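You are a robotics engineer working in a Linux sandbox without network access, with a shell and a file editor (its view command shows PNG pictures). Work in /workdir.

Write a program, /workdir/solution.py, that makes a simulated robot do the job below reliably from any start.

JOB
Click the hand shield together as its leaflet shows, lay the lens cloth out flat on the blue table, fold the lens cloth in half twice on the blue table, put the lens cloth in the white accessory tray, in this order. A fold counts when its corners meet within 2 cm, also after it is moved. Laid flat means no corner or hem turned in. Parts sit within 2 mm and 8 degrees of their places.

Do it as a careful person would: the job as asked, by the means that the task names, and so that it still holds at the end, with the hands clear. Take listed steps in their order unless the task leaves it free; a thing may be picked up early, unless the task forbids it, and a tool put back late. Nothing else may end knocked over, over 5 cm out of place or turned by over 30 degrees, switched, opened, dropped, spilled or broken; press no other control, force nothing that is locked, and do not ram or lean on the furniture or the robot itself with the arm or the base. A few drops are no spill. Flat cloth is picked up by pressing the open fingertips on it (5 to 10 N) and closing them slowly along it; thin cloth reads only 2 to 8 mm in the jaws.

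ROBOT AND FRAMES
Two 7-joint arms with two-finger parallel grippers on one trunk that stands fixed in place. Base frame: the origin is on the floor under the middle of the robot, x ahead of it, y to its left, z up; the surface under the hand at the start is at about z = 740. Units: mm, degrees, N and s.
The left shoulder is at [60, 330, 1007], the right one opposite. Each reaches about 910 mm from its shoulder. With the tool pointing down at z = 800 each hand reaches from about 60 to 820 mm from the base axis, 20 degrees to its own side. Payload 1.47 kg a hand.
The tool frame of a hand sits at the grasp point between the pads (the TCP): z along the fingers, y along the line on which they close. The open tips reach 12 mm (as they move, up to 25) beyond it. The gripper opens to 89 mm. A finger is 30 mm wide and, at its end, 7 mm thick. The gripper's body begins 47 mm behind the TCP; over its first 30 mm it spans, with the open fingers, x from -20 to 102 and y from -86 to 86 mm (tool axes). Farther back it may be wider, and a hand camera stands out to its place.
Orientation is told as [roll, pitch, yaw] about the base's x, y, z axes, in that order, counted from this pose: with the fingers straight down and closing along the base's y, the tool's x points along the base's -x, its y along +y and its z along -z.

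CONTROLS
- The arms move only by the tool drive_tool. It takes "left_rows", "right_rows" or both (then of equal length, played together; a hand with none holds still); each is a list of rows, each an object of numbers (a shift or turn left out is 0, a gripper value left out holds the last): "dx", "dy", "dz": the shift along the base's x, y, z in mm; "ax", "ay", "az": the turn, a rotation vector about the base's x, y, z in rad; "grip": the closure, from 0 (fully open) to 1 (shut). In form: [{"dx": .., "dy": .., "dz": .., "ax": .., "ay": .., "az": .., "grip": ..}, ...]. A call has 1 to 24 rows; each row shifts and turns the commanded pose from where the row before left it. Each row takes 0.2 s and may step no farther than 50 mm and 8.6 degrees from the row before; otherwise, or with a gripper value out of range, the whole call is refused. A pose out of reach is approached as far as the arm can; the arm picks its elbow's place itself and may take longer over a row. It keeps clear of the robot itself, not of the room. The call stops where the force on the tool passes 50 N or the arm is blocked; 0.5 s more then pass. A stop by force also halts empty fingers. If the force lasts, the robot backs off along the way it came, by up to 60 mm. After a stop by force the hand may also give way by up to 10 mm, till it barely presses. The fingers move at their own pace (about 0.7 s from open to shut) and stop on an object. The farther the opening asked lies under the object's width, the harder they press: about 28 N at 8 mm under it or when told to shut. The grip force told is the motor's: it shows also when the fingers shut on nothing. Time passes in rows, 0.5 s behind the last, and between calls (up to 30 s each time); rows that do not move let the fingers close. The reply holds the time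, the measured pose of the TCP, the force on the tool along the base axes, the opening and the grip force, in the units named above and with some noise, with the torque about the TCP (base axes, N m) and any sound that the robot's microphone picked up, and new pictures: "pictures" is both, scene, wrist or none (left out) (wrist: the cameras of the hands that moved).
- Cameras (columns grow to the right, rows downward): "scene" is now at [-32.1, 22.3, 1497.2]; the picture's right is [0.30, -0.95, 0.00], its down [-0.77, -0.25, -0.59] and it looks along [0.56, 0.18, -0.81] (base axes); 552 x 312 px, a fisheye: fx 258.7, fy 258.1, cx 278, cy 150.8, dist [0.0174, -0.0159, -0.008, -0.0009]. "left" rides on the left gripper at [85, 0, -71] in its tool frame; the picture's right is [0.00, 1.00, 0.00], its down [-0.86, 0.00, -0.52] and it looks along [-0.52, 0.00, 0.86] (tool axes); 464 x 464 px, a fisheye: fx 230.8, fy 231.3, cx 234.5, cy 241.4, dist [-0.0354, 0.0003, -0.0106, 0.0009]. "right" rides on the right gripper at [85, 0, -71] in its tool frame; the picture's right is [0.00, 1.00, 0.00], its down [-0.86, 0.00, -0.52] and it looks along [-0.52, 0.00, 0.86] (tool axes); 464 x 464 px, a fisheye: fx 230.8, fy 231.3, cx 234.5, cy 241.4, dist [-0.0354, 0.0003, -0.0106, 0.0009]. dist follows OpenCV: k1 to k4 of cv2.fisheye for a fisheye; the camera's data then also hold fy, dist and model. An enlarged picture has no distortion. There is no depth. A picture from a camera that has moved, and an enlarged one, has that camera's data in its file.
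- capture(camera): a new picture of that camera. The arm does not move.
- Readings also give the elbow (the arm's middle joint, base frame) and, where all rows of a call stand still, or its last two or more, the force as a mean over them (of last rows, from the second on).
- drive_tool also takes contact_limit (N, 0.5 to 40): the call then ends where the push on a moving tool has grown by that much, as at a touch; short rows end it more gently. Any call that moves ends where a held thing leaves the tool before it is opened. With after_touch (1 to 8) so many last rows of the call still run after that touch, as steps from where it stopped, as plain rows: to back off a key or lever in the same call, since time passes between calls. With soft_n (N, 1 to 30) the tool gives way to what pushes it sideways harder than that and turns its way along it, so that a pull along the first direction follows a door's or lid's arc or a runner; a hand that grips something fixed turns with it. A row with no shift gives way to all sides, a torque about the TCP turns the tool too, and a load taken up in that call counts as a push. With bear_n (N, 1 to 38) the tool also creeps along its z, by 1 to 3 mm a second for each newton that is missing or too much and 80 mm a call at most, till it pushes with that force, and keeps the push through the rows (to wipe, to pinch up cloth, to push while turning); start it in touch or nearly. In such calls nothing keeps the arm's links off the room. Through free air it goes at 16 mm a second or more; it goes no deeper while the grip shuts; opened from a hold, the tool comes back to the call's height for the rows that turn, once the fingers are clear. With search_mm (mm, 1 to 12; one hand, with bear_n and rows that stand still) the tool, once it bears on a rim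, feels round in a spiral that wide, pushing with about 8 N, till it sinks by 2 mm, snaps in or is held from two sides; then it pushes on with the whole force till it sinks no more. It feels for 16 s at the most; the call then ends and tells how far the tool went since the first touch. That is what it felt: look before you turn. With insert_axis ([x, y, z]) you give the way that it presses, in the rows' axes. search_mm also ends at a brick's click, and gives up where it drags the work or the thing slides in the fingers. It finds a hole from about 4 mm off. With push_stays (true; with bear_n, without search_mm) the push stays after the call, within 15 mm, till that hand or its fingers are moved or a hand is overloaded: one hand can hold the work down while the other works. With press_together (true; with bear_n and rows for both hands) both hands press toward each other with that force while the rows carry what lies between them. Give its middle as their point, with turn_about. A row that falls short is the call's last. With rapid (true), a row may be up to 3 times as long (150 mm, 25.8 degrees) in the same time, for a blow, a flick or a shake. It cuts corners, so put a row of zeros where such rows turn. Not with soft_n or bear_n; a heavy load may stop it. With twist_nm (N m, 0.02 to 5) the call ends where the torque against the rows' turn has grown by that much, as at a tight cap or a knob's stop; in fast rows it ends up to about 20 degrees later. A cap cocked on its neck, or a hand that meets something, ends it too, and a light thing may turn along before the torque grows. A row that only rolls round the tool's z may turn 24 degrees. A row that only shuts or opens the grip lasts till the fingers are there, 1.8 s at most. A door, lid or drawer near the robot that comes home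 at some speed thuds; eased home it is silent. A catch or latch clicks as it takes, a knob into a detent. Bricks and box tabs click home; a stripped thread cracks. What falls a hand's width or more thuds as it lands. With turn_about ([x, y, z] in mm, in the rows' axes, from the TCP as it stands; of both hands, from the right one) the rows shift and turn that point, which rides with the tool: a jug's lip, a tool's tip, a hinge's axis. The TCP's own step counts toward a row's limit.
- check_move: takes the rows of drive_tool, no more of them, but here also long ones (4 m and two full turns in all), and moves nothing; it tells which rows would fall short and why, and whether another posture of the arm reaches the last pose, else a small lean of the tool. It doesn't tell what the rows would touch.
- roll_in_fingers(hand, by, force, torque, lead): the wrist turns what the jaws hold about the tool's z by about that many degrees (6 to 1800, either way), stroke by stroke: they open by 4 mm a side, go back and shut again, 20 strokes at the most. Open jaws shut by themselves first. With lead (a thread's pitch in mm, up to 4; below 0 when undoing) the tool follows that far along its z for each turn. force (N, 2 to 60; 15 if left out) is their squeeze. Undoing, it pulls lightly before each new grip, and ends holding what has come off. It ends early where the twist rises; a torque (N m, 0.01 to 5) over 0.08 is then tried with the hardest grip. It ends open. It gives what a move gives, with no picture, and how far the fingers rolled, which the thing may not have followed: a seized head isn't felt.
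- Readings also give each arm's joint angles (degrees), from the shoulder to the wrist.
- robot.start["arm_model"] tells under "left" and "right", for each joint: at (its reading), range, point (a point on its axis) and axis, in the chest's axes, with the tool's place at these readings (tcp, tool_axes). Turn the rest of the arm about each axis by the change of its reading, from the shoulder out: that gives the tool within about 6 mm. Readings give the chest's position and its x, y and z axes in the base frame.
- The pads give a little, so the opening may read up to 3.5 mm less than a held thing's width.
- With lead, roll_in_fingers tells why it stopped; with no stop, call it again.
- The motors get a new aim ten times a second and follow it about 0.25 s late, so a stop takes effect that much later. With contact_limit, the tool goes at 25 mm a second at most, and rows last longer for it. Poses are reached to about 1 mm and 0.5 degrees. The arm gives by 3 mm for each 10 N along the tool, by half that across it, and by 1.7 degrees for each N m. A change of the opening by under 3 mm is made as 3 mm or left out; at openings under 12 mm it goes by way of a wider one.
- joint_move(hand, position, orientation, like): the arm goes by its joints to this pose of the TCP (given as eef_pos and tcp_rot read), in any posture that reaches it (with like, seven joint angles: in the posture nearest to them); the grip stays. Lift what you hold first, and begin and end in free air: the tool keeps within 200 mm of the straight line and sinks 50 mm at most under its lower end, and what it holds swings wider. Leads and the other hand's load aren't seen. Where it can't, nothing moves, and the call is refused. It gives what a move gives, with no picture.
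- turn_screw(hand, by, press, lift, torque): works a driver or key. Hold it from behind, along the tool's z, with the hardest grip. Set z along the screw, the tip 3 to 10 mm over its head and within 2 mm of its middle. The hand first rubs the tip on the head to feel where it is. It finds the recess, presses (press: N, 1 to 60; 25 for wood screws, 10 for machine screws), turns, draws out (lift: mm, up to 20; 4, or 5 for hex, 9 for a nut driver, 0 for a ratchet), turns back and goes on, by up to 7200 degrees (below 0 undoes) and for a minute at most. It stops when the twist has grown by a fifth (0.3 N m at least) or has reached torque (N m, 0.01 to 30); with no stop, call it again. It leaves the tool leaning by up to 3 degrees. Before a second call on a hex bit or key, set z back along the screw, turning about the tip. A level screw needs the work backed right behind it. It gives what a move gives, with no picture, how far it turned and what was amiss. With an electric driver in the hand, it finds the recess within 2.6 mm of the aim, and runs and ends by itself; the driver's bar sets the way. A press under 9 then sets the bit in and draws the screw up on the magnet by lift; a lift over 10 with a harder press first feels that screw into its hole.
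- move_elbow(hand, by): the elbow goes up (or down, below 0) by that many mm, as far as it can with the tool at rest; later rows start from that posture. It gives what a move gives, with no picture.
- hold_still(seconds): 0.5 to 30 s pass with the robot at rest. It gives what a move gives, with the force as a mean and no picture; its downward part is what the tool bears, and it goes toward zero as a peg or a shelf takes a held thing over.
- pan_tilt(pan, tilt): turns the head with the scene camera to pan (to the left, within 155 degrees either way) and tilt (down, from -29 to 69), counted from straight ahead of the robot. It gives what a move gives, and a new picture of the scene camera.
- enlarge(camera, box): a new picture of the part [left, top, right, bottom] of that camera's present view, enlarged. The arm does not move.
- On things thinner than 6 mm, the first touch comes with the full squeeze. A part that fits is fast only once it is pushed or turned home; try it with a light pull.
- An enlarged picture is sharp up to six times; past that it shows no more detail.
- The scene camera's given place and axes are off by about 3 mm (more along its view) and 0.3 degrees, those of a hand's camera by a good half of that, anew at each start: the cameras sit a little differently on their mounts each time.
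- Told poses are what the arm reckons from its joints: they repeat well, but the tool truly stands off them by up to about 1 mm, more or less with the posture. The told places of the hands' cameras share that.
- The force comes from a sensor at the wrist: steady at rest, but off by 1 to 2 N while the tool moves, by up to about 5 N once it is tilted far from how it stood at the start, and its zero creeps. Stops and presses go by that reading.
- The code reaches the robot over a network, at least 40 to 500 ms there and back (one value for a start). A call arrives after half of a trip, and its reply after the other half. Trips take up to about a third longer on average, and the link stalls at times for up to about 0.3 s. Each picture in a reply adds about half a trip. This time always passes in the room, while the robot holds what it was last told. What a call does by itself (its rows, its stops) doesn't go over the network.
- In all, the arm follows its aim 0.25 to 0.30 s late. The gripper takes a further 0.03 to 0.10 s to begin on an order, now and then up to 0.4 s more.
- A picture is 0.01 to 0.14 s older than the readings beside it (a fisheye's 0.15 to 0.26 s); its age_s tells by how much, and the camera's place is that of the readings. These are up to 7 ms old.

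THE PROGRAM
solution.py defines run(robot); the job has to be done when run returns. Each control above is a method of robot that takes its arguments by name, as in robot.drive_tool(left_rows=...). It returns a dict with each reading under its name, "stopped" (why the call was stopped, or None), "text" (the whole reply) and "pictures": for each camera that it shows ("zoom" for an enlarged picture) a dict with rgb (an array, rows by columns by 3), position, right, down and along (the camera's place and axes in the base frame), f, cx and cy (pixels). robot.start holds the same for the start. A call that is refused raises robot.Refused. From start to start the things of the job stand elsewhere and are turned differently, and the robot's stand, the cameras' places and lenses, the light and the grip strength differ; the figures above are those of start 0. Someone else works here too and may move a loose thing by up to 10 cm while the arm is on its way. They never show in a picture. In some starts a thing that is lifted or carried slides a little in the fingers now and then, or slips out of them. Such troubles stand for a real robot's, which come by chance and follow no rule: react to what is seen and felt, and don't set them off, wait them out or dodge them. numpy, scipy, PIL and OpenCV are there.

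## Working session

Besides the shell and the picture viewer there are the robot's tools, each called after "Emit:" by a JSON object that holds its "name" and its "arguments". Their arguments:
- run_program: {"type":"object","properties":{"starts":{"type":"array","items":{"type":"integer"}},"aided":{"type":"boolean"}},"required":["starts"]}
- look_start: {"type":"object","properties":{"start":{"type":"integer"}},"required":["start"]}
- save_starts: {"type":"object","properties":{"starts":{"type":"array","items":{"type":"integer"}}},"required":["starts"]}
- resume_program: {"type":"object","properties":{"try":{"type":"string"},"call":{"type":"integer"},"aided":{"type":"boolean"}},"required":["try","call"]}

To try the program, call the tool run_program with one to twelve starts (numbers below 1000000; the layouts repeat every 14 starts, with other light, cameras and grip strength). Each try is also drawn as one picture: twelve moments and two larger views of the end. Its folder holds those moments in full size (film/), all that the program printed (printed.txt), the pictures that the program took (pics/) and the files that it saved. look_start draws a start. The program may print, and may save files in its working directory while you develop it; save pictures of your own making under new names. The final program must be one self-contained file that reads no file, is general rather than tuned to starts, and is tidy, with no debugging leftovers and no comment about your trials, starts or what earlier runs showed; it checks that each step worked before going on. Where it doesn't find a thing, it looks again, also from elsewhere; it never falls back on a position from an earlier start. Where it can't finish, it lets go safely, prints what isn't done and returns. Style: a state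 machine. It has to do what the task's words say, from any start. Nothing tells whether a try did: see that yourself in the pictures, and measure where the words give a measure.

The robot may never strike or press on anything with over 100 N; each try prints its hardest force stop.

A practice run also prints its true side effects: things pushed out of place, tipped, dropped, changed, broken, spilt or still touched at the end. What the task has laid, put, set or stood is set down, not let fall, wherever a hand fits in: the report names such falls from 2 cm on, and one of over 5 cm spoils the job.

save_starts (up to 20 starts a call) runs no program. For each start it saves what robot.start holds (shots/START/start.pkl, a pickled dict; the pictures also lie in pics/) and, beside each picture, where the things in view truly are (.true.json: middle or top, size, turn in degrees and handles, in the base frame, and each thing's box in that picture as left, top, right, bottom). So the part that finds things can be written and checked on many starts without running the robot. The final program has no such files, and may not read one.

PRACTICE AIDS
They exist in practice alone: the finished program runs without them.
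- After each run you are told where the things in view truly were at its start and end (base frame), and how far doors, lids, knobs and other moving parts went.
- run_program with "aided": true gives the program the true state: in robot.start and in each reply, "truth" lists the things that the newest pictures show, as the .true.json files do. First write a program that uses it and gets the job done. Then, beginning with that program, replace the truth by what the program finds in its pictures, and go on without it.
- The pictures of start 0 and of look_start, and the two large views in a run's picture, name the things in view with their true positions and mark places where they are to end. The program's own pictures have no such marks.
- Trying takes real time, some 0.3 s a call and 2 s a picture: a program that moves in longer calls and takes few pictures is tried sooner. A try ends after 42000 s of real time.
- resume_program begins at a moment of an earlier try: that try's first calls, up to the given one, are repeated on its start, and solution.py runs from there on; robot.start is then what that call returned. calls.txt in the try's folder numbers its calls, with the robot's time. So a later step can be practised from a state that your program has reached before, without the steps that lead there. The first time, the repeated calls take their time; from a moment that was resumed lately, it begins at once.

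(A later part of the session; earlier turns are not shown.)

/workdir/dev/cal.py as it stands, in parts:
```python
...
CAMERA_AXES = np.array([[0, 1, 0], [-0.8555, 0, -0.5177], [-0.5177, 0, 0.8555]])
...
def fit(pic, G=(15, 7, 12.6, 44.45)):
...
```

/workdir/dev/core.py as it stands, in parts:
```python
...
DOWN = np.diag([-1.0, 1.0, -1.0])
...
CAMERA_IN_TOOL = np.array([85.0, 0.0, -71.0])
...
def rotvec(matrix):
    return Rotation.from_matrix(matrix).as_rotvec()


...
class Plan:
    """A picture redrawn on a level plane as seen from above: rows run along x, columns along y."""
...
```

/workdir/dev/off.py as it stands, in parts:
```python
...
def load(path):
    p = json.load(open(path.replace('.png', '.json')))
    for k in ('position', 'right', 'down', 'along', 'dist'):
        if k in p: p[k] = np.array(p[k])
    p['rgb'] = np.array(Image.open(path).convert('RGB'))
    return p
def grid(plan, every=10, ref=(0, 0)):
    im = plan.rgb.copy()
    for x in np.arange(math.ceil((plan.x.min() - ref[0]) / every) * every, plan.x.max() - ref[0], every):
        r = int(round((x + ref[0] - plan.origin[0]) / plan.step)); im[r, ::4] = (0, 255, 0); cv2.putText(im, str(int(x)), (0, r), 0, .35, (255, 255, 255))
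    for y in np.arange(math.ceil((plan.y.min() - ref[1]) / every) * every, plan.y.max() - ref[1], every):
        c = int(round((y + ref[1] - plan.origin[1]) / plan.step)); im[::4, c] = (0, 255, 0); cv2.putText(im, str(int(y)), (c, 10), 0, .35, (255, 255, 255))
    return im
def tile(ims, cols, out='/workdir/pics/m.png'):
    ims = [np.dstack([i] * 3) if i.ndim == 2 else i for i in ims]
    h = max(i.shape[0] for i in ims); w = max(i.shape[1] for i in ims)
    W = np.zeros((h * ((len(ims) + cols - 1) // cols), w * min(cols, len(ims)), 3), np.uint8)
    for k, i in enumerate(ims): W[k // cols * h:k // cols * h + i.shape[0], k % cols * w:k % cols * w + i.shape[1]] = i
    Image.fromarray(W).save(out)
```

View /workdir/start0/pics/000_scene.png

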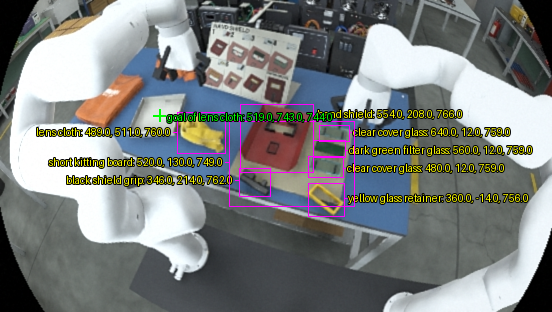

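```bash
cd /workdir; ls runs/008_start2/pics | head -80; cat dev/mont.py dev/ov.py; cat shots/0/pics/000_scene.true.json | head -c 3500; cut -c1-330 runs/008_start2/log.txt | sed 's/ J\[[-0-9,]*\]//g; s/ T\[[-0-9.,]*\]//g' | tail -50
```

```text
000_left.json
000_left.png
000_right.json
000_right.png
000_scene.json
000_scene.png
001_scene.json
001_scene.png
007_zoom.json
007_zoom.png
014_zoom.json
014_zoom.png
017_zoom.json
017_zoom.png
019_zoom.json
019_zoom.png
022_zoom.json
022_zoom.png
025_zoom.json
025_zoom.png
029_zoom.json
029_zoom.png
032_zoom.json
032_zoom.png
034_zoom.json
034_zoom.png
037_zoom.json
037_zoom.png
040_zoom.json
040_zoom.png
044_zoom.json
044_zoom.png
047_zoom.json
047_zoom.png
049_zoom.json
049_zoom.png
052_zoom.json
052_zoom.png
055_zoom.json
055_zoom.png
060_zoom.json
060_zoom.png
067_zoom.json
067_zoom.png
069_zoom.json
069_zoom.png
076_zoom.json
076_zoom.png
083_zoom.json
083_zoom.png
import sys
from PIL import Image, ImageDraw
def mont(files, out, cols=4, size=None, rot=0, label=True):
    ims=[Image.open(f).convert('RGB').rotate(rot) for f in files]
    if size: ims=[im.resize((size, int(size*im.height/im.width)), Image.LANCZOS) for im in ims]
    w=max(i.width for i in ims); h=max(i.height for i in ims)
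    W=Image.new('RGB',(w*min(cols,len(ims)),h*((len(ims)+cols-1)//cols)))
    for i,im in enumerate(ims):
        if label: ImageDraw.Draw(im).text((3,3),'/'.join(files[i].replace('/pics','').split('/')[-2:]),fill=(255,0,255))
        W.paste(im,((i%cols)*w,(i//cols)*h))
    W.save(out)
if __name__=='__main__':
    out,cols,size,rot=sys.argv[1:5]
    mont(sys.argv[5:],out,int(cols),int(size),int(rot))
import sys; sys.path.insert(0,'/workdir/dev')
from off import *
import re
# ov.py pattern cols size dirs...
pat,cols,size=sys.argv[1],int(sys.argv[2]),int(sys.argv[3]); ims=[]
for d in sys.argv[4:]:
    for f in sorted(glob.glob(f'/workdir/runs/{d}/over_*.pkl')):
        tag=f.split('over_')[1][:-4]
        if not re.search(pat,tag): continue
        pic,t,xy,half=pickle.load(open(f,'rb'))[:4]
        P=Plan(pic,xy,half+10,742,2*(half+10)/size); im=P.rgb[:size,:size].copy()
        if t:
            for k,c in enumerate(t['own_corners']):
                q=P.cell(on_plane(pic,project(pic,np.array(c,float)),742)); cv2.circle(im,tuple(int(v) for v in q),3,(255,0,0),1)
        cv2.putText(im,d.split('start')[1]+':'+tag+(' %.2f'%t['lies_open'] if t else ''),(2,12),0,.42,(255,255,255))
        ims.append(im)
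tile(ims,cols)
{"time_s": 0.0, "things": [{"name": "clear cover glass", "centre": [640.0, 12.0, 759.0], "size": [108.0, 51.0, 3.0], "yaw": -90.0, "tilt": 0, "foot_top_z": [758.0, 761.0], "box": [319, 125, 349, 141]}, {"name": "dark green filter glass", "centre": [560.0, 12.0, 759.0], "size": [108.0, 51.0, 3.0], "yaw": -90.0, "tilt": 0, "foot_top_z": [758.0, 761.0], "box": [313, 140, 345, 157]}, {"name": "clear cover glass", "centre": [480.0, 12.0, 759.0], "size": [108.0, 51.0, 3.0], "yaw": -90.0, "tilt": 0, "foot_top_z": [758.0, 761.0], "box": [308, 156, 343, 177]}, {"name": "yellow glass retainer", "centre": [360.0, -14.0, 756.0], "size": [108.0, 51.0, 12.0], "yaw": 65.0, "tilt": 0, "foot_top_z": [750.0, 762.0], "box": [308, 183, 344, 216]}, {"name": "black shield grip", "centre": [346.0, 214.0, 762.0], "size": [28.0, 110.0, 42.0], "yaw": 180.0, "tilt": 104, "foot_top_z": [740.0, 784.0], "box": [239, 168, 270, 196]}, {"name": "lens cloth", "centre": [489.0, 511.0, 760.0], "corners": [[539.0, 602.0, 745.0], [486.0, 614.0, 741.0], [427.0, 400.0, 741.0], [517.0, 412.0, 753.0]], "top_z": 798.0, "own_corners": [[486.0, 614.0, 741.0], [547.0, 531.0, 741.0], [427.0, 400.0, 741.0], [446.0, 423.0, 780.0]], "lies_open": 0.22, "box": [177, 112, 225, 153]}, {"name": "blue table", "top": [670.0, 490.0, 740.0], "size": [1580.0, 700.0], "yaw": -90.0}, {"name": "white accessory tray", "top": [519.0, 743.0, 744.0], "size": [210.0, 210.0], "yaw": -71.0}, {"name": "short kitting board", "centre": [520.0, 130.0, 749.0], "size": [385.0, 330.0, 18.0], "yaw": -90.0, "tilt": 0, "foot_top_z": [740.0, 758.0], "box": [229, 121, 354, 206]}, {"name": "hand shield", "centre": [554.0, 208.0, 766.0], "size": [204.0, 257.0, 32.0], "yaw": -90.0, "tilt": 0, "foot_top_z": [750.0, 782.0], "box": [240, 104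, 313, 172]}]}t42.7 l [599.7,208.5,786.5] [0.0,0.0,90.1] F[-0.3,0.0,0.8] w50.7/16.9 stopped in row 1 (left hand): the force on the tool changed by as much left joints allow a turn about the tool's z of: [130.0, -290.0]
[{'name': 'clear cover glass', 'centre': [600.0, 208.0, 768.0], 'size': [108.0, 51.0, 3.0], 'yaw': -90.0, 'tilt': 0, 'foot_top_z': [766.0, 769.0]}, {'name': 'dark green filter glass', 'centre': [600.0, 208.0, 763.0], 'size': [108.0, 51.0, 3.0], 'yaw': -90.0, 'tilt': 0, 'foot_top_z': [762.0, 765.0]}, {'name': 'clear cover glass',
t43.8 l [599.7,208.5,786.5] [0.0,0.0,90.1] F[0.0,-0.1,0.4] w61.9/0.0  left joints allow a turn about the tool's z of: [130.0, -290.0]
t44.8 l [598.1,207.8,840.6] [-0.1,0.0,90.0] F[0.0,-0.2,0.5] w61.9/0.0  left joints allow a turn about the tool's z of: [90.0, -290.0]
[{'name': 'clear cover glass', 'centre': [600.0, 208.0, 766.0], 'size': [108.0, 51.0, 3.0], 'yaw': -90.0, 'tilt': 0, 'foot_top_z': [765.0, 768.0]}, {'name': 'dark green filter glass', 'centre': [600.0, 208.0, 763.0], 'size': [108.0, 51.0, 3.0], 'yaw': -90.0, 'tilt': 0, 'foot_top_z': [762.0, 765.0]}, {'name': 'clear cover glass',
t47.2 l [382.6,-55.3,860.0] [0.0,0.0,45.7] F[0.2,0.0,0.3] w70.0/0.0  left joints allow a turn about the tool's z of: [80.0, -300.0]
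t48.4 l [382.3,-54.7,779.2] [0.1,0.1,45.8] F[0.6,-0.3,0.7] w70.0/0.1 r [350.4,-449.0,1049.9] [0.0,0.0,0.0] F[-0.1,0.2,0.2] w88.8/0.0  left joints allow a turn about the tool's z of: [130.0, -300.0]
t50.1 l [382.1,-55.5,779.1] [0.0,0.1,45.8] F[0.0,-0.2,0.1] w51.2/16.3 r [350.3,-449.1,1049.9] [0.0,0.0,0.0] F[-0.1,0.2,0.1] w88.8/0.1  left joints allow a turn about the tool's z of: [130.0, -300.0]
t53.1 l [599.4,208.7,806.2] [-0.1,0.3,89.8] F[0.3,-0.1,0.0] w51.2/16.4 r [350.5,-449.0,1050.0] [0.0,0.0,0.0] F[0.1,0.1,0.1] w88.8/0.1  left joints allow a turn about the tool's z of: [130.0, -290.0]
t54.5 l [599.7,208.6,798.7] [0.0,0.3,89.7] F[-0.1,0.2,0.5] w51.2/16.2 r [350.3,-449.1,1050.0] [0.0,0.0,0.0] F[0.0,0.2,0.1] w88.8/0.1 stopped in row 1 (left hand): the force on the tool changed by as much left joints allow a turn about th
t55.8 l [599.9,208.3,798.6] [0.0,0.3,89.7] F[-0.6,0.1,1.6] w51.2/16.2 stopped in row 1 (left hand): the force on the tool changed by as much left joints allow a turn about the tool's z of: [130.0, -290.0]
t57.0 l [599.7,207.7,798.0] [0.0,0.1,89.7] F[0.2,-0.4,0.4] w51.2/16.7 stopped in row 1 (left hand): the force on the tool changed by as much left joints allow a turn about the tool's z of: [130.0, -290.0]
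t58.0 l [599.7,207.8,797.9] [0.0,0.1,89.8] F[0.1,-0.2,0.2] w62.4/0.0  left joints allow a turn about the tool's z of: [130.0, -290.0]
t58.8 l [598.7,207.9,839.4] [-0.1,0.2,89.7] F[0.3,-0.5,0.5] w62.4/0.1  left joints allow a turn about the tool's z of: [90.0, -290.0]
t60.7 l [382.6,238.5,869.6] [0.0,0.1,90.1] F[0.0,-0.1,0.1] w50.4/0.0  left joints allow a turn about the tool's z of: [150.0, -250.0]
t61.9 l [383.1,238.5,796.9] [0.4,0.0,90.2] F[0.3,-0.3,0.5] w50.4/0.0 r [350.4,-449.0,1049.8] [0.0,0.0,0.0] F[0.2,0.0,0.0] w88.8/0.1  left joints allow a turn about the tool's z of: [150.0, -240.0]
t63.1 l [384.0,238.7,797.2] [0.3,0.0,90.2] F[0.0,-0.3,0.5] w28.0/28.0 r [350.4,-449.1,1049.9] [0.0,0.0,0.0] F[0.0,0.2,0.1] w88.8/0.1  left joints allow a turn about the tool's z of: [150.0, -240.0]
t64.2 l [382.8,238.6,860.1] [0.3,-0.1,90.1] F[0.4,-0.3,-0.2] w28.0/28.1 r [350.4,-449.0,1050.0] [0.0,0.0,0.0] F[-0.1,0.3,0.1] w88.8/0.1  left joints allow a turn about the tool's z of: [150.0, -250.0]
t67.2 l [495.2,208.1,860.3] [-0.2,-0.1,0.2] F[0.1,-0.3,-0.4] w28.0/27.9 r [350.3,-449.2,1049.9] [0.0,0.0,0.0] F[0.1,0.2,0.2] w88.8/0.1  
t68.0 l [495.1,207.3,817.5] [-0.1,-0.1,0.3] F[0.0,0.1,-0.9] w28.0/27.8  left joints allow a turn about the tool's z of: [10.0, -360.0]
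t69.5 l [495.0,207.7,810.1] [-0.1,0.0,0.3] F[0.1,0.1,0.7] w28.0/28.1 stopped in row 1 (left hand): the force on the tool changed by as much left joints allow a turn about the tool's z of: [10.0, -360.0]
t70.8 l [495.3,207.3,809.8] [0.1,0.1,0.3] F[0.0,0.1,1.1] w28.0/27.8 stopped in row 1 (left hand): the force on the tool changed by as much left joints allow a turn about the tool's z of: [10.0, -360.0]
t72.0 l [495.7,207.2,809.3] [0.0,0.3,0.0] F[0.5,-0.4,0.1] w28.0/27.5 stopped in row 1 (left hand): the force on the tool changed by as much left joints allow a turn about the tool's z of: [10.0, -360.0]
t73.0 l [495.4,207.2,809.3] [0.0,0.3,0.0] F[0.3,-0.2,0.2] w50.1/0.1  left joints allow a turn about the tool's z of: [10.0, -360.0]
t74.0 l [493.4,208.3,880.7] [-0.1,0.0,0.0] F[0.6,-0.3,0.1] w50.1/0.1  left joints allow a turn about the tool's z of: [10.0, -340.0]
t77.0 l [403.7,78.4,850.6] [0.1,-0.2,90.2] F[0.3,-0.3,0.2] w50.1/0.1  left joints allow a turn about the tool's z of: [120.0, -220.0]
t78.0 l [403.6,78.6,786.0] [0.1,-0.2,90.1] F[0.5,-0.4,0.3] w87.9/0.1  left joints allow a turn about the tool's z of: [130.0, -230.0]
t79.9 l [403.3,78.9,762.6] [0.0,-0.2,90.1] F[-0.2,-0.1,1.7] w87.9/0.6 stopped in row 1 (left hand): the force on the tool changed by as much left joints allow a turn about the tool's z of: [160.0, -270.0]
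touch 88 87.9 762.6 1.7
t80.7 l [403.5,78.1,785.4] [0.1,-0.2,90.1] F[0.1,0.0,0.1] w87.9/0.1  left joints allow a turn about the tool's z of: [130.0, -230.0]
t81.7 l [403.5,77.9,785.3] [0.1,-0.2,90.1] F[0.4,0.0,-0.1] w74.8/0.0  left joints allow a turn about the tool's z of: [130.0, -230.0]
t83.4 l [404.2,77.5,767.6] [0.0,-0.2,90.1] F[-0.1,0.3,1.7] w74.8/0.3 stopped in row 1 (left hand): the force on the tool changed by as much left joints allow a turn about the tool's z of: [160.0, -270.0]
touch 75 74.8 767.6 1.7
t84.2 l [404.0,78.5,784.5] [0.1,-0.2,90.1] F[0.5,-0.2,0.2] w74.8/0.0  left joints allow a turn about the tool's z of: [130.0, -230.0]
t85.2 l [404.1,78.4,784.5] [0.1,-0.2,90.1] F[0.4,0.1,-0.1] w62.7/0.0  left joints allow a turn about the tool's z of: [130.0, -230.0]
t86.8 l [404.3,78.5,770.6] [0.0,-0.2,90.1] F[0.0,0.3,1.6] w63.3/0.1 stopped in row 1 (left hand): the force on the tool changed by as much left joints allow a turn about the tool's z of: [160.0, -270.0]
touch 63 63.3 770.6 1.6
t87.6 l [403.0,78.0,785.0] [0.1,-0.2,90.1] F[0.1,0.0,0.1] w62.7/0.1  left joints allow a turn about the tool's z of: [130.0, -230.0]
t88.6 l [403.1,78.0,785.0] [0.1,-0.2,90.1] F[0.2,0.0,0.0] w50.7/0.0  left joints allow a turn about the tool's z of: [130.0, -230.0]
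t90.1 l [403.6,78.1,772.9] [0.1,-0.2,90.1] F[-0.1,0.2,0.7] w50.7/0.1 stopped in row 1 (left hand): the force on the tool changed by as much left joints allow a turn about the tool's z of: [160.0, -270.0]
touch 51 50.7 772.9 0.7
t90.9 l [403.7,77.9,784.9] [0.1,-0.2,90.1] F[0.2,-0.1,-0.2] w50.7/0.1  left joints allow a turn about the tool's z of: [160.0, -230.0]
t91.9 l [403.9,77.9,785.1] [0.1,-0.2,90.1] F[0.1,-0.1,-0.2] w28.0/0.1  left joints allow a turn about the tool's z of: [160.0, -230.0]
t93.3 l [404.0,77.8,775.2] [0.1,-0.2,90.1] F[0.1,0.1,1.2] w28.0/0.1 stopped in row 1 (left hand): the force on the tool changed by as much left joints allow a turn about the tool's z of: [160.0, -270.0]
touch 28 28.0 775.2 1.2
t94.1 l [403.9,78.3,784.5] [0.1,-0.2,90.1] F[0.1,-0.1,-0.1] w28.0/0.0  left joints allow a turn about the tool's z of: [160.0, -230.0]
t95.3 l [403.9,78.3,784.5] [0.1,-0.2,90.1] F[0.1,-0.1,-0.1] w0.0/22.9  left joints allow a turn about the tool's z of: [160.0, -230.0]
t96.8 l [403.8,77.9,774.7] [0.1,-0.2,90.1] F[-0.4,0.3,1.4] w0.0/22.3 stopped in row 1 (left hand): the force on the tool changed by as much left joints allow a turn about the tool's z of: [160.0, -270.0]
touch 0 0.0 774.7 1.4
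t97.6 l [403.8,78.3,784.4] [0.0,-0.2,90.1] F[0.2,0.0,0.0] w0.0/22.4  left joints allow a turn about the tool's z of: [160.0, -230.0]
```

```bash
cd /workdir; python3 dev/mont.py pics/m.png 3 520 0 runs/008_start2/pics/{052,055,060,067,069,076}_zoom.png runs/008_start2/pics/083_zoom.png runs/008_start2/pics/007_zoom.png runs/008_start2/pics/014_zoom.png; cat runs/008_start2/pics/055_zoom.json; python3 -c "
from PIL import Image
import glob
for f in sorted(glob.glob('runs/008_start2/pics/*.png')): print(f, Image.open(f).size)"
```

```text
{"position": [321.7, -115.8, 930.9], "right": [-0.715, 0.6991, -0.0001], "down": [0.5991, 0.6128, 0.5154], "along": [0.3604, 0.3685, -0.8569], "f": 300.2, "cx": 234.5, "cy": 328.5, "age_s": 0.203}runs/008_start2/pics/000_left.png (464, 464)
runs/008_start2/pics/000_right.png (464, 464)
runs/008_start2/pics/000_scene.png (552, 312)
runs/008_start2/pics/001_scene.png (552, 312)
runs/008_start2/pics/007_zoom.png (464, 464)
runs/008_start2/pics/014_zoom.png (464, 464)
runs/008_start2/pics/017_zoom.png (464, 464)
runs/008_start2/pics/019_zoom.png (464, 464)
runs/008_start2/pics/022_zoom.png (464, 464)
runs/008_start2/pics/025_zoom.png (464, 464)
runs/008_start2/pics/029_zoom.png (464, 464)
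runs/008_start2/pics/032_zoom.png (464, 464)
runs/008_start2/pics/034_zoom.png (464, 464)
runs/008_start2/pics/037_zoom.png (464, 464)
runs/008_start2/pics/040_zoom.png (464, 464)
runs/008_start2/pics/044_zoom.png (464, 464)
runs/008_start2/pics/047_zoom.png (464, 464)
runs/008_start2/pics/049_zoom.png (464, 464)
runs/008_start2/pics/052_zoom.png (464, 464)
runs/008_start2/pics/055_zoom.png (464, 464)
runs/008_start2/pics/060_zoom.png (464, 464)
runs/008_start2/pics/067_zoom.png (464, 464)
runs/008_start2/pics/069_zoom.png (464, 464)
runs/008_start2/pics/076_zoom.png (464, 464)
runs/008_start2/pics/083_zoom.png (464, 464)
```

View /workdir/pics/m.png

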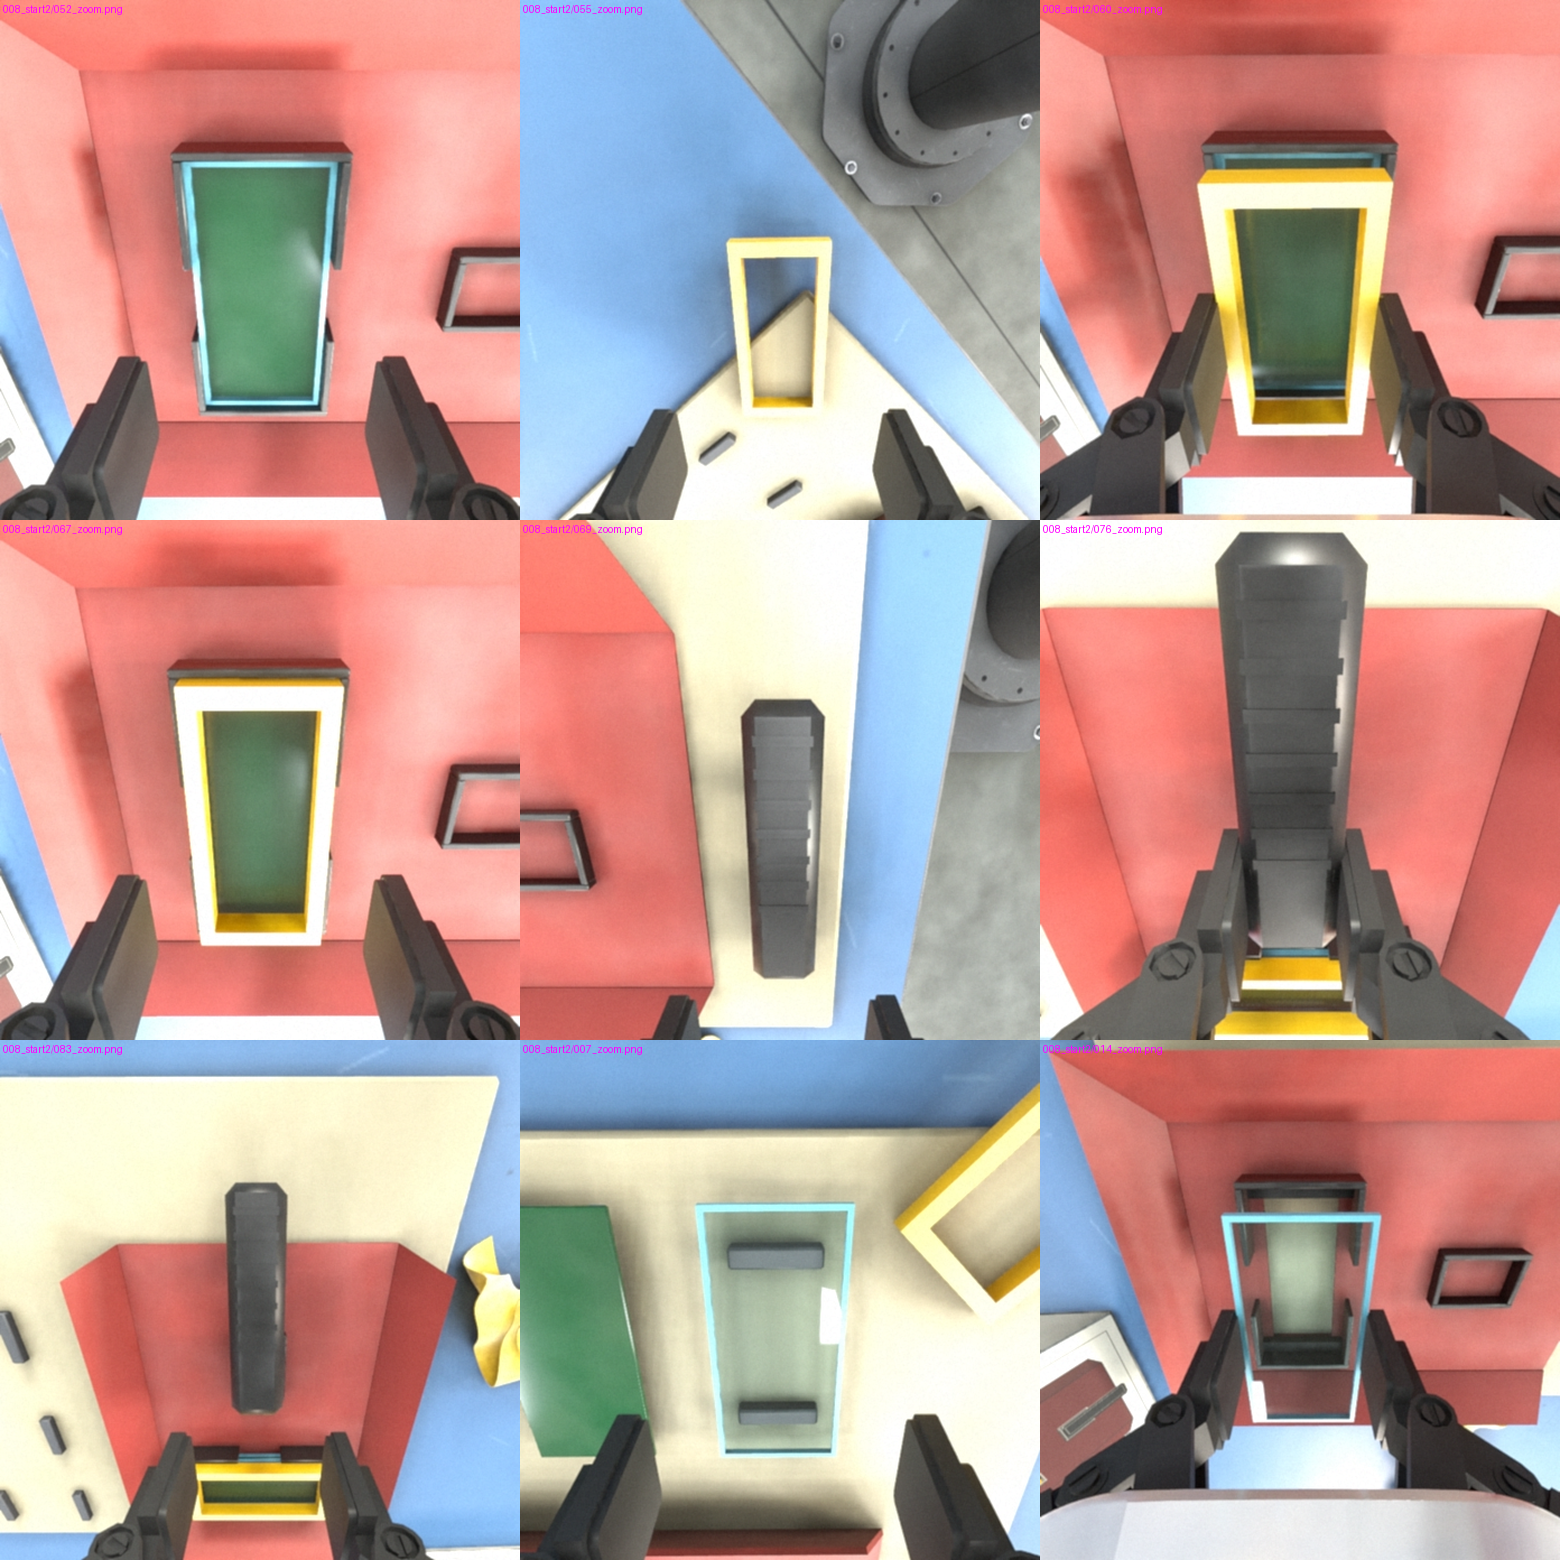

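```bash
cd /workdir; ls runs/008_start2 runs/004_start0 runs/004_start0/pics runs/004_start10/pics runs/004_start1/pics runs/003_start1/pics runs/002_start1/pics | grep -v json | tr '\n' ' '; cat > /tmp/a.py <<'E'
import sys; sys.path.insert(0,'/workdir/dev')
from off import *
ims=[]
for n,z in (('022',773),('052',773)):
    p=load(f'/workdir/runs/008_start2/pics/{n}_zoom.png'); P=Plan(p,(599.5,208),(40,70),z,.18); ims.append(grid(P,10,(599.5,208)))
p=load(f'/workdir/runs/008_start2/pics/014_zoom.png'); P=Plan(p,(494.5,208),(40,70),765,.18); ims.append(grid(P,10,(494.5,208)))
p=load(f'/workdir/runs/008_start2/pics/069_zoom.png'); P=Plan(p,(384,205),(40,70),787,.18); ims.append(grid(P,10,(384,205)))
tile(ims,2)
for k in (0,1,2,3):
    for h in ('left','right'):
        s=pickle.load(open(f'/workdir/shots/{k}/start.pkl','rb')); p=s['pictures'][h]
        R=Rotation.from_euler("xyz", s[h+'_tcp_rot'], degrees=True).as_matrix() @ DOWN
        print(k,h,np.round(R.T@(p['position']-np.array(s[h+'_eef_pos'])),1),np.round(R.T@p['along'],3),p['f'],p['fy'],p['cx'],p['cy'],p['dist'])
E
python3 /tmp/a.py
```

```text
runs/002_start1/pics: 000_left.png 000_right.png 000_scene.png  runs/003_start1/pics: 000_left.png 000_right.png 000_scene.png 003_left.png 004_zoom.png 005_zoom.png 006_zoom.png 007_zoom.png 008_zoom.png 009_zoom.png 010_zoom.png 011_zoom.png 012_zoom.png 016_right.png 017_zoom.png 019_right.png 020_zoom.png 023_right.png 024_zoom.png 025_scene.png 027_scene.png 028_zoom.png  runs/004_start0: calls.txt film film.png grip_346_0_-25.pkl grip_346_0_0.pkl grip_346_180_0.pkl grip_346_90_-20.pkl pics printed.txt solution.py  runs/004_start0/pics: 000_left.png 000_right.png 000_scene.png 003_scene.png 004_zoom.png 005_zoom.png 006_zoom.png 007_zoom.png 008_zoom.png 012_right.png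 013_zoom.png 017_right.png 019_zoom.png 024_right.png 025_zoom.png 031_right.png 032_zoom.png  runs/004_start1/pics: 000_left.png 000_right.png 000_scene.png 003_scene.png 004_zoom.png 005_zoom.png 006_zoom.png 007_zoom.png 008_zoom.png 011_right.png 012_zoom.png 017_right.png 018_zoom.png 023_right.png 024_zoom.png 029_right.png 030_zoom.png 035_right.png 036_zoom.png  runs/004_start10/pics: 000_left.png 000_right.png 000_scene.png 003_scene.png 004_zoom.png 005_zoom.png 006_zoom.png 007_zoom.png 008_zoom.png 012_right.png 013_zoom.png 018_right.png 019_zoom.png 024_right.png 025_zoom.png 031_right.png 032_zoom.png  runs/008_start2: after0.pkl after1.pkl after2.pkl after3.pkl after4.pkl calls.txt film film.png glass0.pkl glass1.pkl glass2.pkl grip.pkl log.txt near0.pkl near1.pkl near2.pkl near3.pkl near4.pkl over0.pkl over1.pkl over2.pkl pics printed.txt ret.pkl solution.py 0 left [ 84.4   1.6 -70.9] [-0.517 -0.     0.856] 230.8 231.3 234.5 241.4 [-0.0354  0.0003 -0.0106  0.0009]
0 right [ 85.6  -0.7 -70.4] [-0.518 -0.001  0.855] 230.8 231.3 234.5 241.4 [-0.0354  0.0003 -0.0106  0.0009]
1 left [ 84.7   1.1 -70.8] [-0.516  0.002  0.857] 230.8 231.3 234.5 241.4 [-0.0354  0.0003 -0.0106  0.0009]
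1 right [ 85.5  -0.5 -70.8] [-0.516  0.001  0.857] 230.8 231.3 234.5 241.4 [-0.0354  0.0003 -0.0106  0.0009]
2 left [ 86.4   0.7 -70.8] [-0.516 -0.001  0.856] 230.8 231.3 234.5 241.4 [-0.0354  0.0003 -0.0106  0.0009]
2 right [ 84.6  -0.1 -70.5] [-0.516 -0.001  0.856] 230.8 231.3 234.5 241.4 [-0.0354  0.0003 -0.0106  0.0009]
3 left [ 85.3   1.8 -71.2] [-0.516  0.001  0.857] 230.8 231.3 234.5 241.4 [-0.0354  0.0003 -0.0106  0.0009]
3 right [ 85.5  -1.  -70.3] [-0.516  0.001  0.857] 230.8 231.3 234.5 241.4 [-0.0354  0.0003 -0.0106  0.0009]
```

View /workdir/pics/m.png

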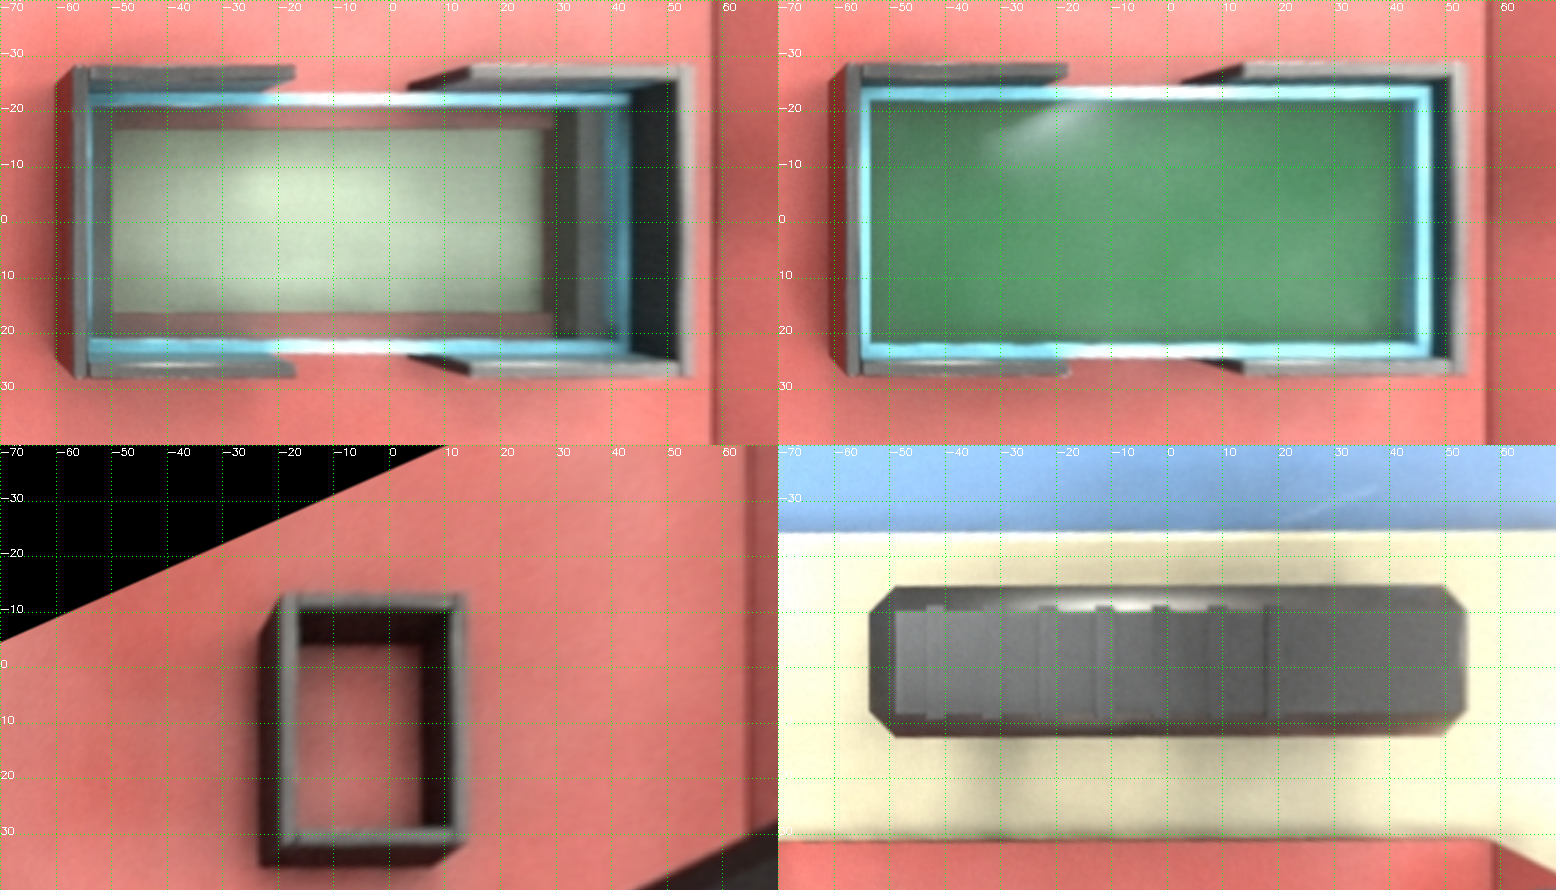

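```bash
cd /workdir; cat > /tmp/a.py <<'E'
import sys; sys.path.insert(0,'/workdir/dev')
from cal import *
rows=[]
for k in list(range(14)) + [14, 15, 24, 28, 38, 1400, 1410]:
    s=pickle.load(open(f'/workdir/shots/{k}/start.pkl','rb'))
    for h in ('left','right'):
        p=s['pictures'][h]
        R=Rotation.from_euler("xyz", s[h+'_tcp_rot'], degrees=True).as_matrix() @ DOWN
        told=R.T@(p['position']-np.array(s[h+'_eef_pos']))-CAMERA_IN_TOOL
        A=np.array([p['right'],p['down'],p['along']])@R
        rv=np.degrees(rotvec(A.T@CAMERA_AXES))
        x,sc,q=fit(p)
        rows.append(np.r_[h=='left',told,x,rv]); print(k,h,np.round(told,1),np.round(x,1),np.round(rv,2),p['f'],p['cx'],p['cy'])
rows=np.array(rows)
for h in (1,0):
    r=rows[rows[:,0]==h]; print(np.round(r.mean(0),2),np.round(r.std(0),2),[round(np.corrcoef(r[:,1+i],r[:,4+i])[0,1],2) for i in range(3)])
E
python3 /tmp/a.py; python3 dev/mont.py pics/m.png 4 390 0 runs/004_start0/pics/{013,019,025,032}_zoom.png runs/004_start10/pics/{013,019,025,032}_zoom.png runs/004_start1/pics/{012,018,024,030}_zoom.png
```

```text
0 left [-0.6  1.6  0.1] [-1.7 -0.9  4.7] [ 0.04  0.03 -0.02] 230.8 234.5 241.4
0 right [ 0.6 -0.7  0.6] [-0.  -0.6  1.2] [ 0.05 -0.    0.03] 230.8 234.5 241.4
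1 left [-0.3  1.1  0.2] [-1.1 -0.   0.8] [-0.08  0.13 -0.04] 230.8 234.5 241.4
1 right [ 0.5 -0.5  0.2] [-3.1  0.9  4.3] [-0.08  0.12  0.03] 230.8 234.5 241.4
2 left [1.4 0.7 0.2] [-0.3  1.4  0.5] [ 0.07  0.1  -0.03] 230.8 234.5 241.4
2 right [-0.4 -0.1  0.5] [-0.5  1.3  1.9] [ 0.05  0.09 -0.  ] 230.8 234.5 241.4
3 left [ 0.3  1.8 -0.2] [-0.9 -0.3  3.6] [-0.04  0.1  -0.03] 230.8 234.5 241.4
3 right [ 0.5 -1.   0.7] [-0.8  1.2  1.2] [-0.06  0.12 -0.04] 230.8 234.5 241.4
4 left [-0.4  1.5  0.3] [-1.9 -1.3  2.8] [-0.02 -0.03 -0.01] 230.8 234.5 241.4
4 right [ 0.7 -0.7  0.4] [-0.4  1.1  2. ] [ 0.05  0.02 -0.04] 230.8 234.5 241.4
5 left [-1.3  0.4  0.4] [-1.6  0.7  3.9] [-0.03 -0.02  0.  ] 230.8 234.5 241.4
5 right [ 0.8 -0.1  0.5] [-0.8  1.6  4.2] [0.   0.02 0.02] 230.8 234.5 241.4
6 left [ 1.3 -0.4  0.3] [0.2 1.1 1. ] [-0.02  0.02  0.04] 230.8 234.5 241.4
6 right [-0.5  0.2  0.8] [-0.1  0.9 -0.1] [0.03 0.02 0.09] 230.8 234.5 241.4
7 left [0.4 1.3 0.3] [-2.3 -0.3  3. ] [-0.02  0.   -0.04] 230.8 234.5 241.4
7 right [-0.2 -0.9  0.6] [-1.9  1.2  3. ] [ 0.02  0.05 -0.03] 230.8 234.5 241.4
8 left [ 1.6  0.  -0.1] [-1.6 -0.9  6.9] [-0.07  0.04  0.  ] 230.8 234.5 241.4
8 right [-1.  -0.2  0.7] [-0.2 -2.   2.7] [-0.02  0.01 -0.07] 230.8 234.5 241.4
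9 left [-0.8  1.8  0.1] [-0.   0.2  1. ] [-0.    0.1   0.01] 230.8 234.5 241.4
9 right [ 0.7 -0.9  0.5] [-0.8  1.7  1.6] [-0.01  0.12  0.01] 230.8 234.5 241.4
10 left [-1.2 -0.5  0.1] [-1.2  0.9  1.4] [-0.01  0.03 -0.01] 230.8 234.5 241.4
10 right [0.6 0.3 0.8] [-1.2  2.5  2.9] [-0.01  0.01  0.  ] 230.8 234.5 241.4
11 left [ 1.1 -1.7  0. ] [0.  0.1 1.5] [ 0.01  0.1  -0.04] 230.8 234.5 241.4
11 right [-0.3  0.9  0.6] [1.5 1.4 0.2] [ 0.03  0.05 -0.04] 230.8 234.5 241.4
12 left [-0.5  1.2  0.4] [-1.9  0.8  3.8] [-0.07  0.06 -0.03] 230.8 234.5 241.4
12 right [ 0.5 -0.5  0.5] [ 0.8 -0.1  3.3] [ 0.02  0.04 -0.01] 230.8 234.5 241.4
13 left [ 1.3 -0.9  0.4] [-0.6  0.6  3.4] [ 0.02 -0.04  0.03] 230.8 234.5 241.4
13 right [-0.8  0.5  0.4] [-1.3  0.9  3.7] [ 0.06 -0.01  0.08] 230.8 234.5 241.4
14 left [1.3 0.1 0.4] [-0.5 -1.5  2.2] [-0.04  0.03 -0.05] 230.8 234.5 241.4
14 right [-0.6 -0.1  0.8] [2.  2.5 2.6] [-0.08 -0.03 -0.03] 230.8 234.5 241.4
15 left [-0.1  1.5  0.3] [0.7 1.1 1.9] [-0.02 -0.02 -0.02] 230.8 234.5 241.4
15 right [ 0.1 -1.   0.4] [0.1 0.9 0.5] [-0.02  0.01  0.02] 230.8 234.5 241.4
24 left [0.5 1.3 0. ] [-1.4  1.3  2.3] [ 0.04 -0.03  0.02] 230.8 234.5 241.4
24 right [-0.1 -0.7  0.8] [-0.6 -0.4  2.5] [0.01 0.03 0.03] 230.8 234.5 241.4
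28 left [ 1.2  0.2 -0. ] [-1.3 -1.4  3. ] [-0.06  0.09 -0.03] 230.8 234.5 241.4
28 right [-0.5 -0.2  1. ] [-0.8  2.5  3.9] [-0.07  0.13 -0.02] 230.8 234.5 241.4
38 left [-0.9  0.4 -0.1] [-2.1  1.8  5.8] [ 0.14 -0.03  0.02] 230.8 234.5 241.4
38 right [0.6 0.  0.4] [-1.5  0.7  3.3] [ 0.12 -0.01 -0.01] 230.8 234.5 241.4
1400 left [ 1.1  1.  -0.1] [0.5 1.7 2.7] [ 0.02  0.05 -0.05] 230.8 234.5 241.4
1400 right [-0.4 -0.5  0.6] [-0.4  1.   0.6] [0.02 0.02 0.02] 230.8 234.5 241.4
1410 left [1.5 1.  0.2] [ 1.1 -0.1  0.4] [ 0.03 -0.06  0.  ] 230.8 234.5 241.4
1410 right [-0.8 -0.7  0.7] [-0.2  0.7  0.7] [0.05 0.03 0.02] 230.8 234.5 241.4
[ 1.    0.33  0.64  0.16 -0.85  0.23  2.68 -0.01  0.03 -0.01] [0.   0.95 0.92 0.17 0.95 1.   1.69 0.05 0.05 0.03] [np.float64(0.47), np.float64(-0.08), np.float64(-0.28)]
[ 0.   -0.   -0.34  0.59 -0.48  0.95  2.21  0.01  0.04  0.  ] [0.   0.57 0.5  0.18 1.07 1.02 1.32 0.05 0.05 0.04] [np.float64(-0.27), np.float64(0.22), np.float64(-0.23)]
```

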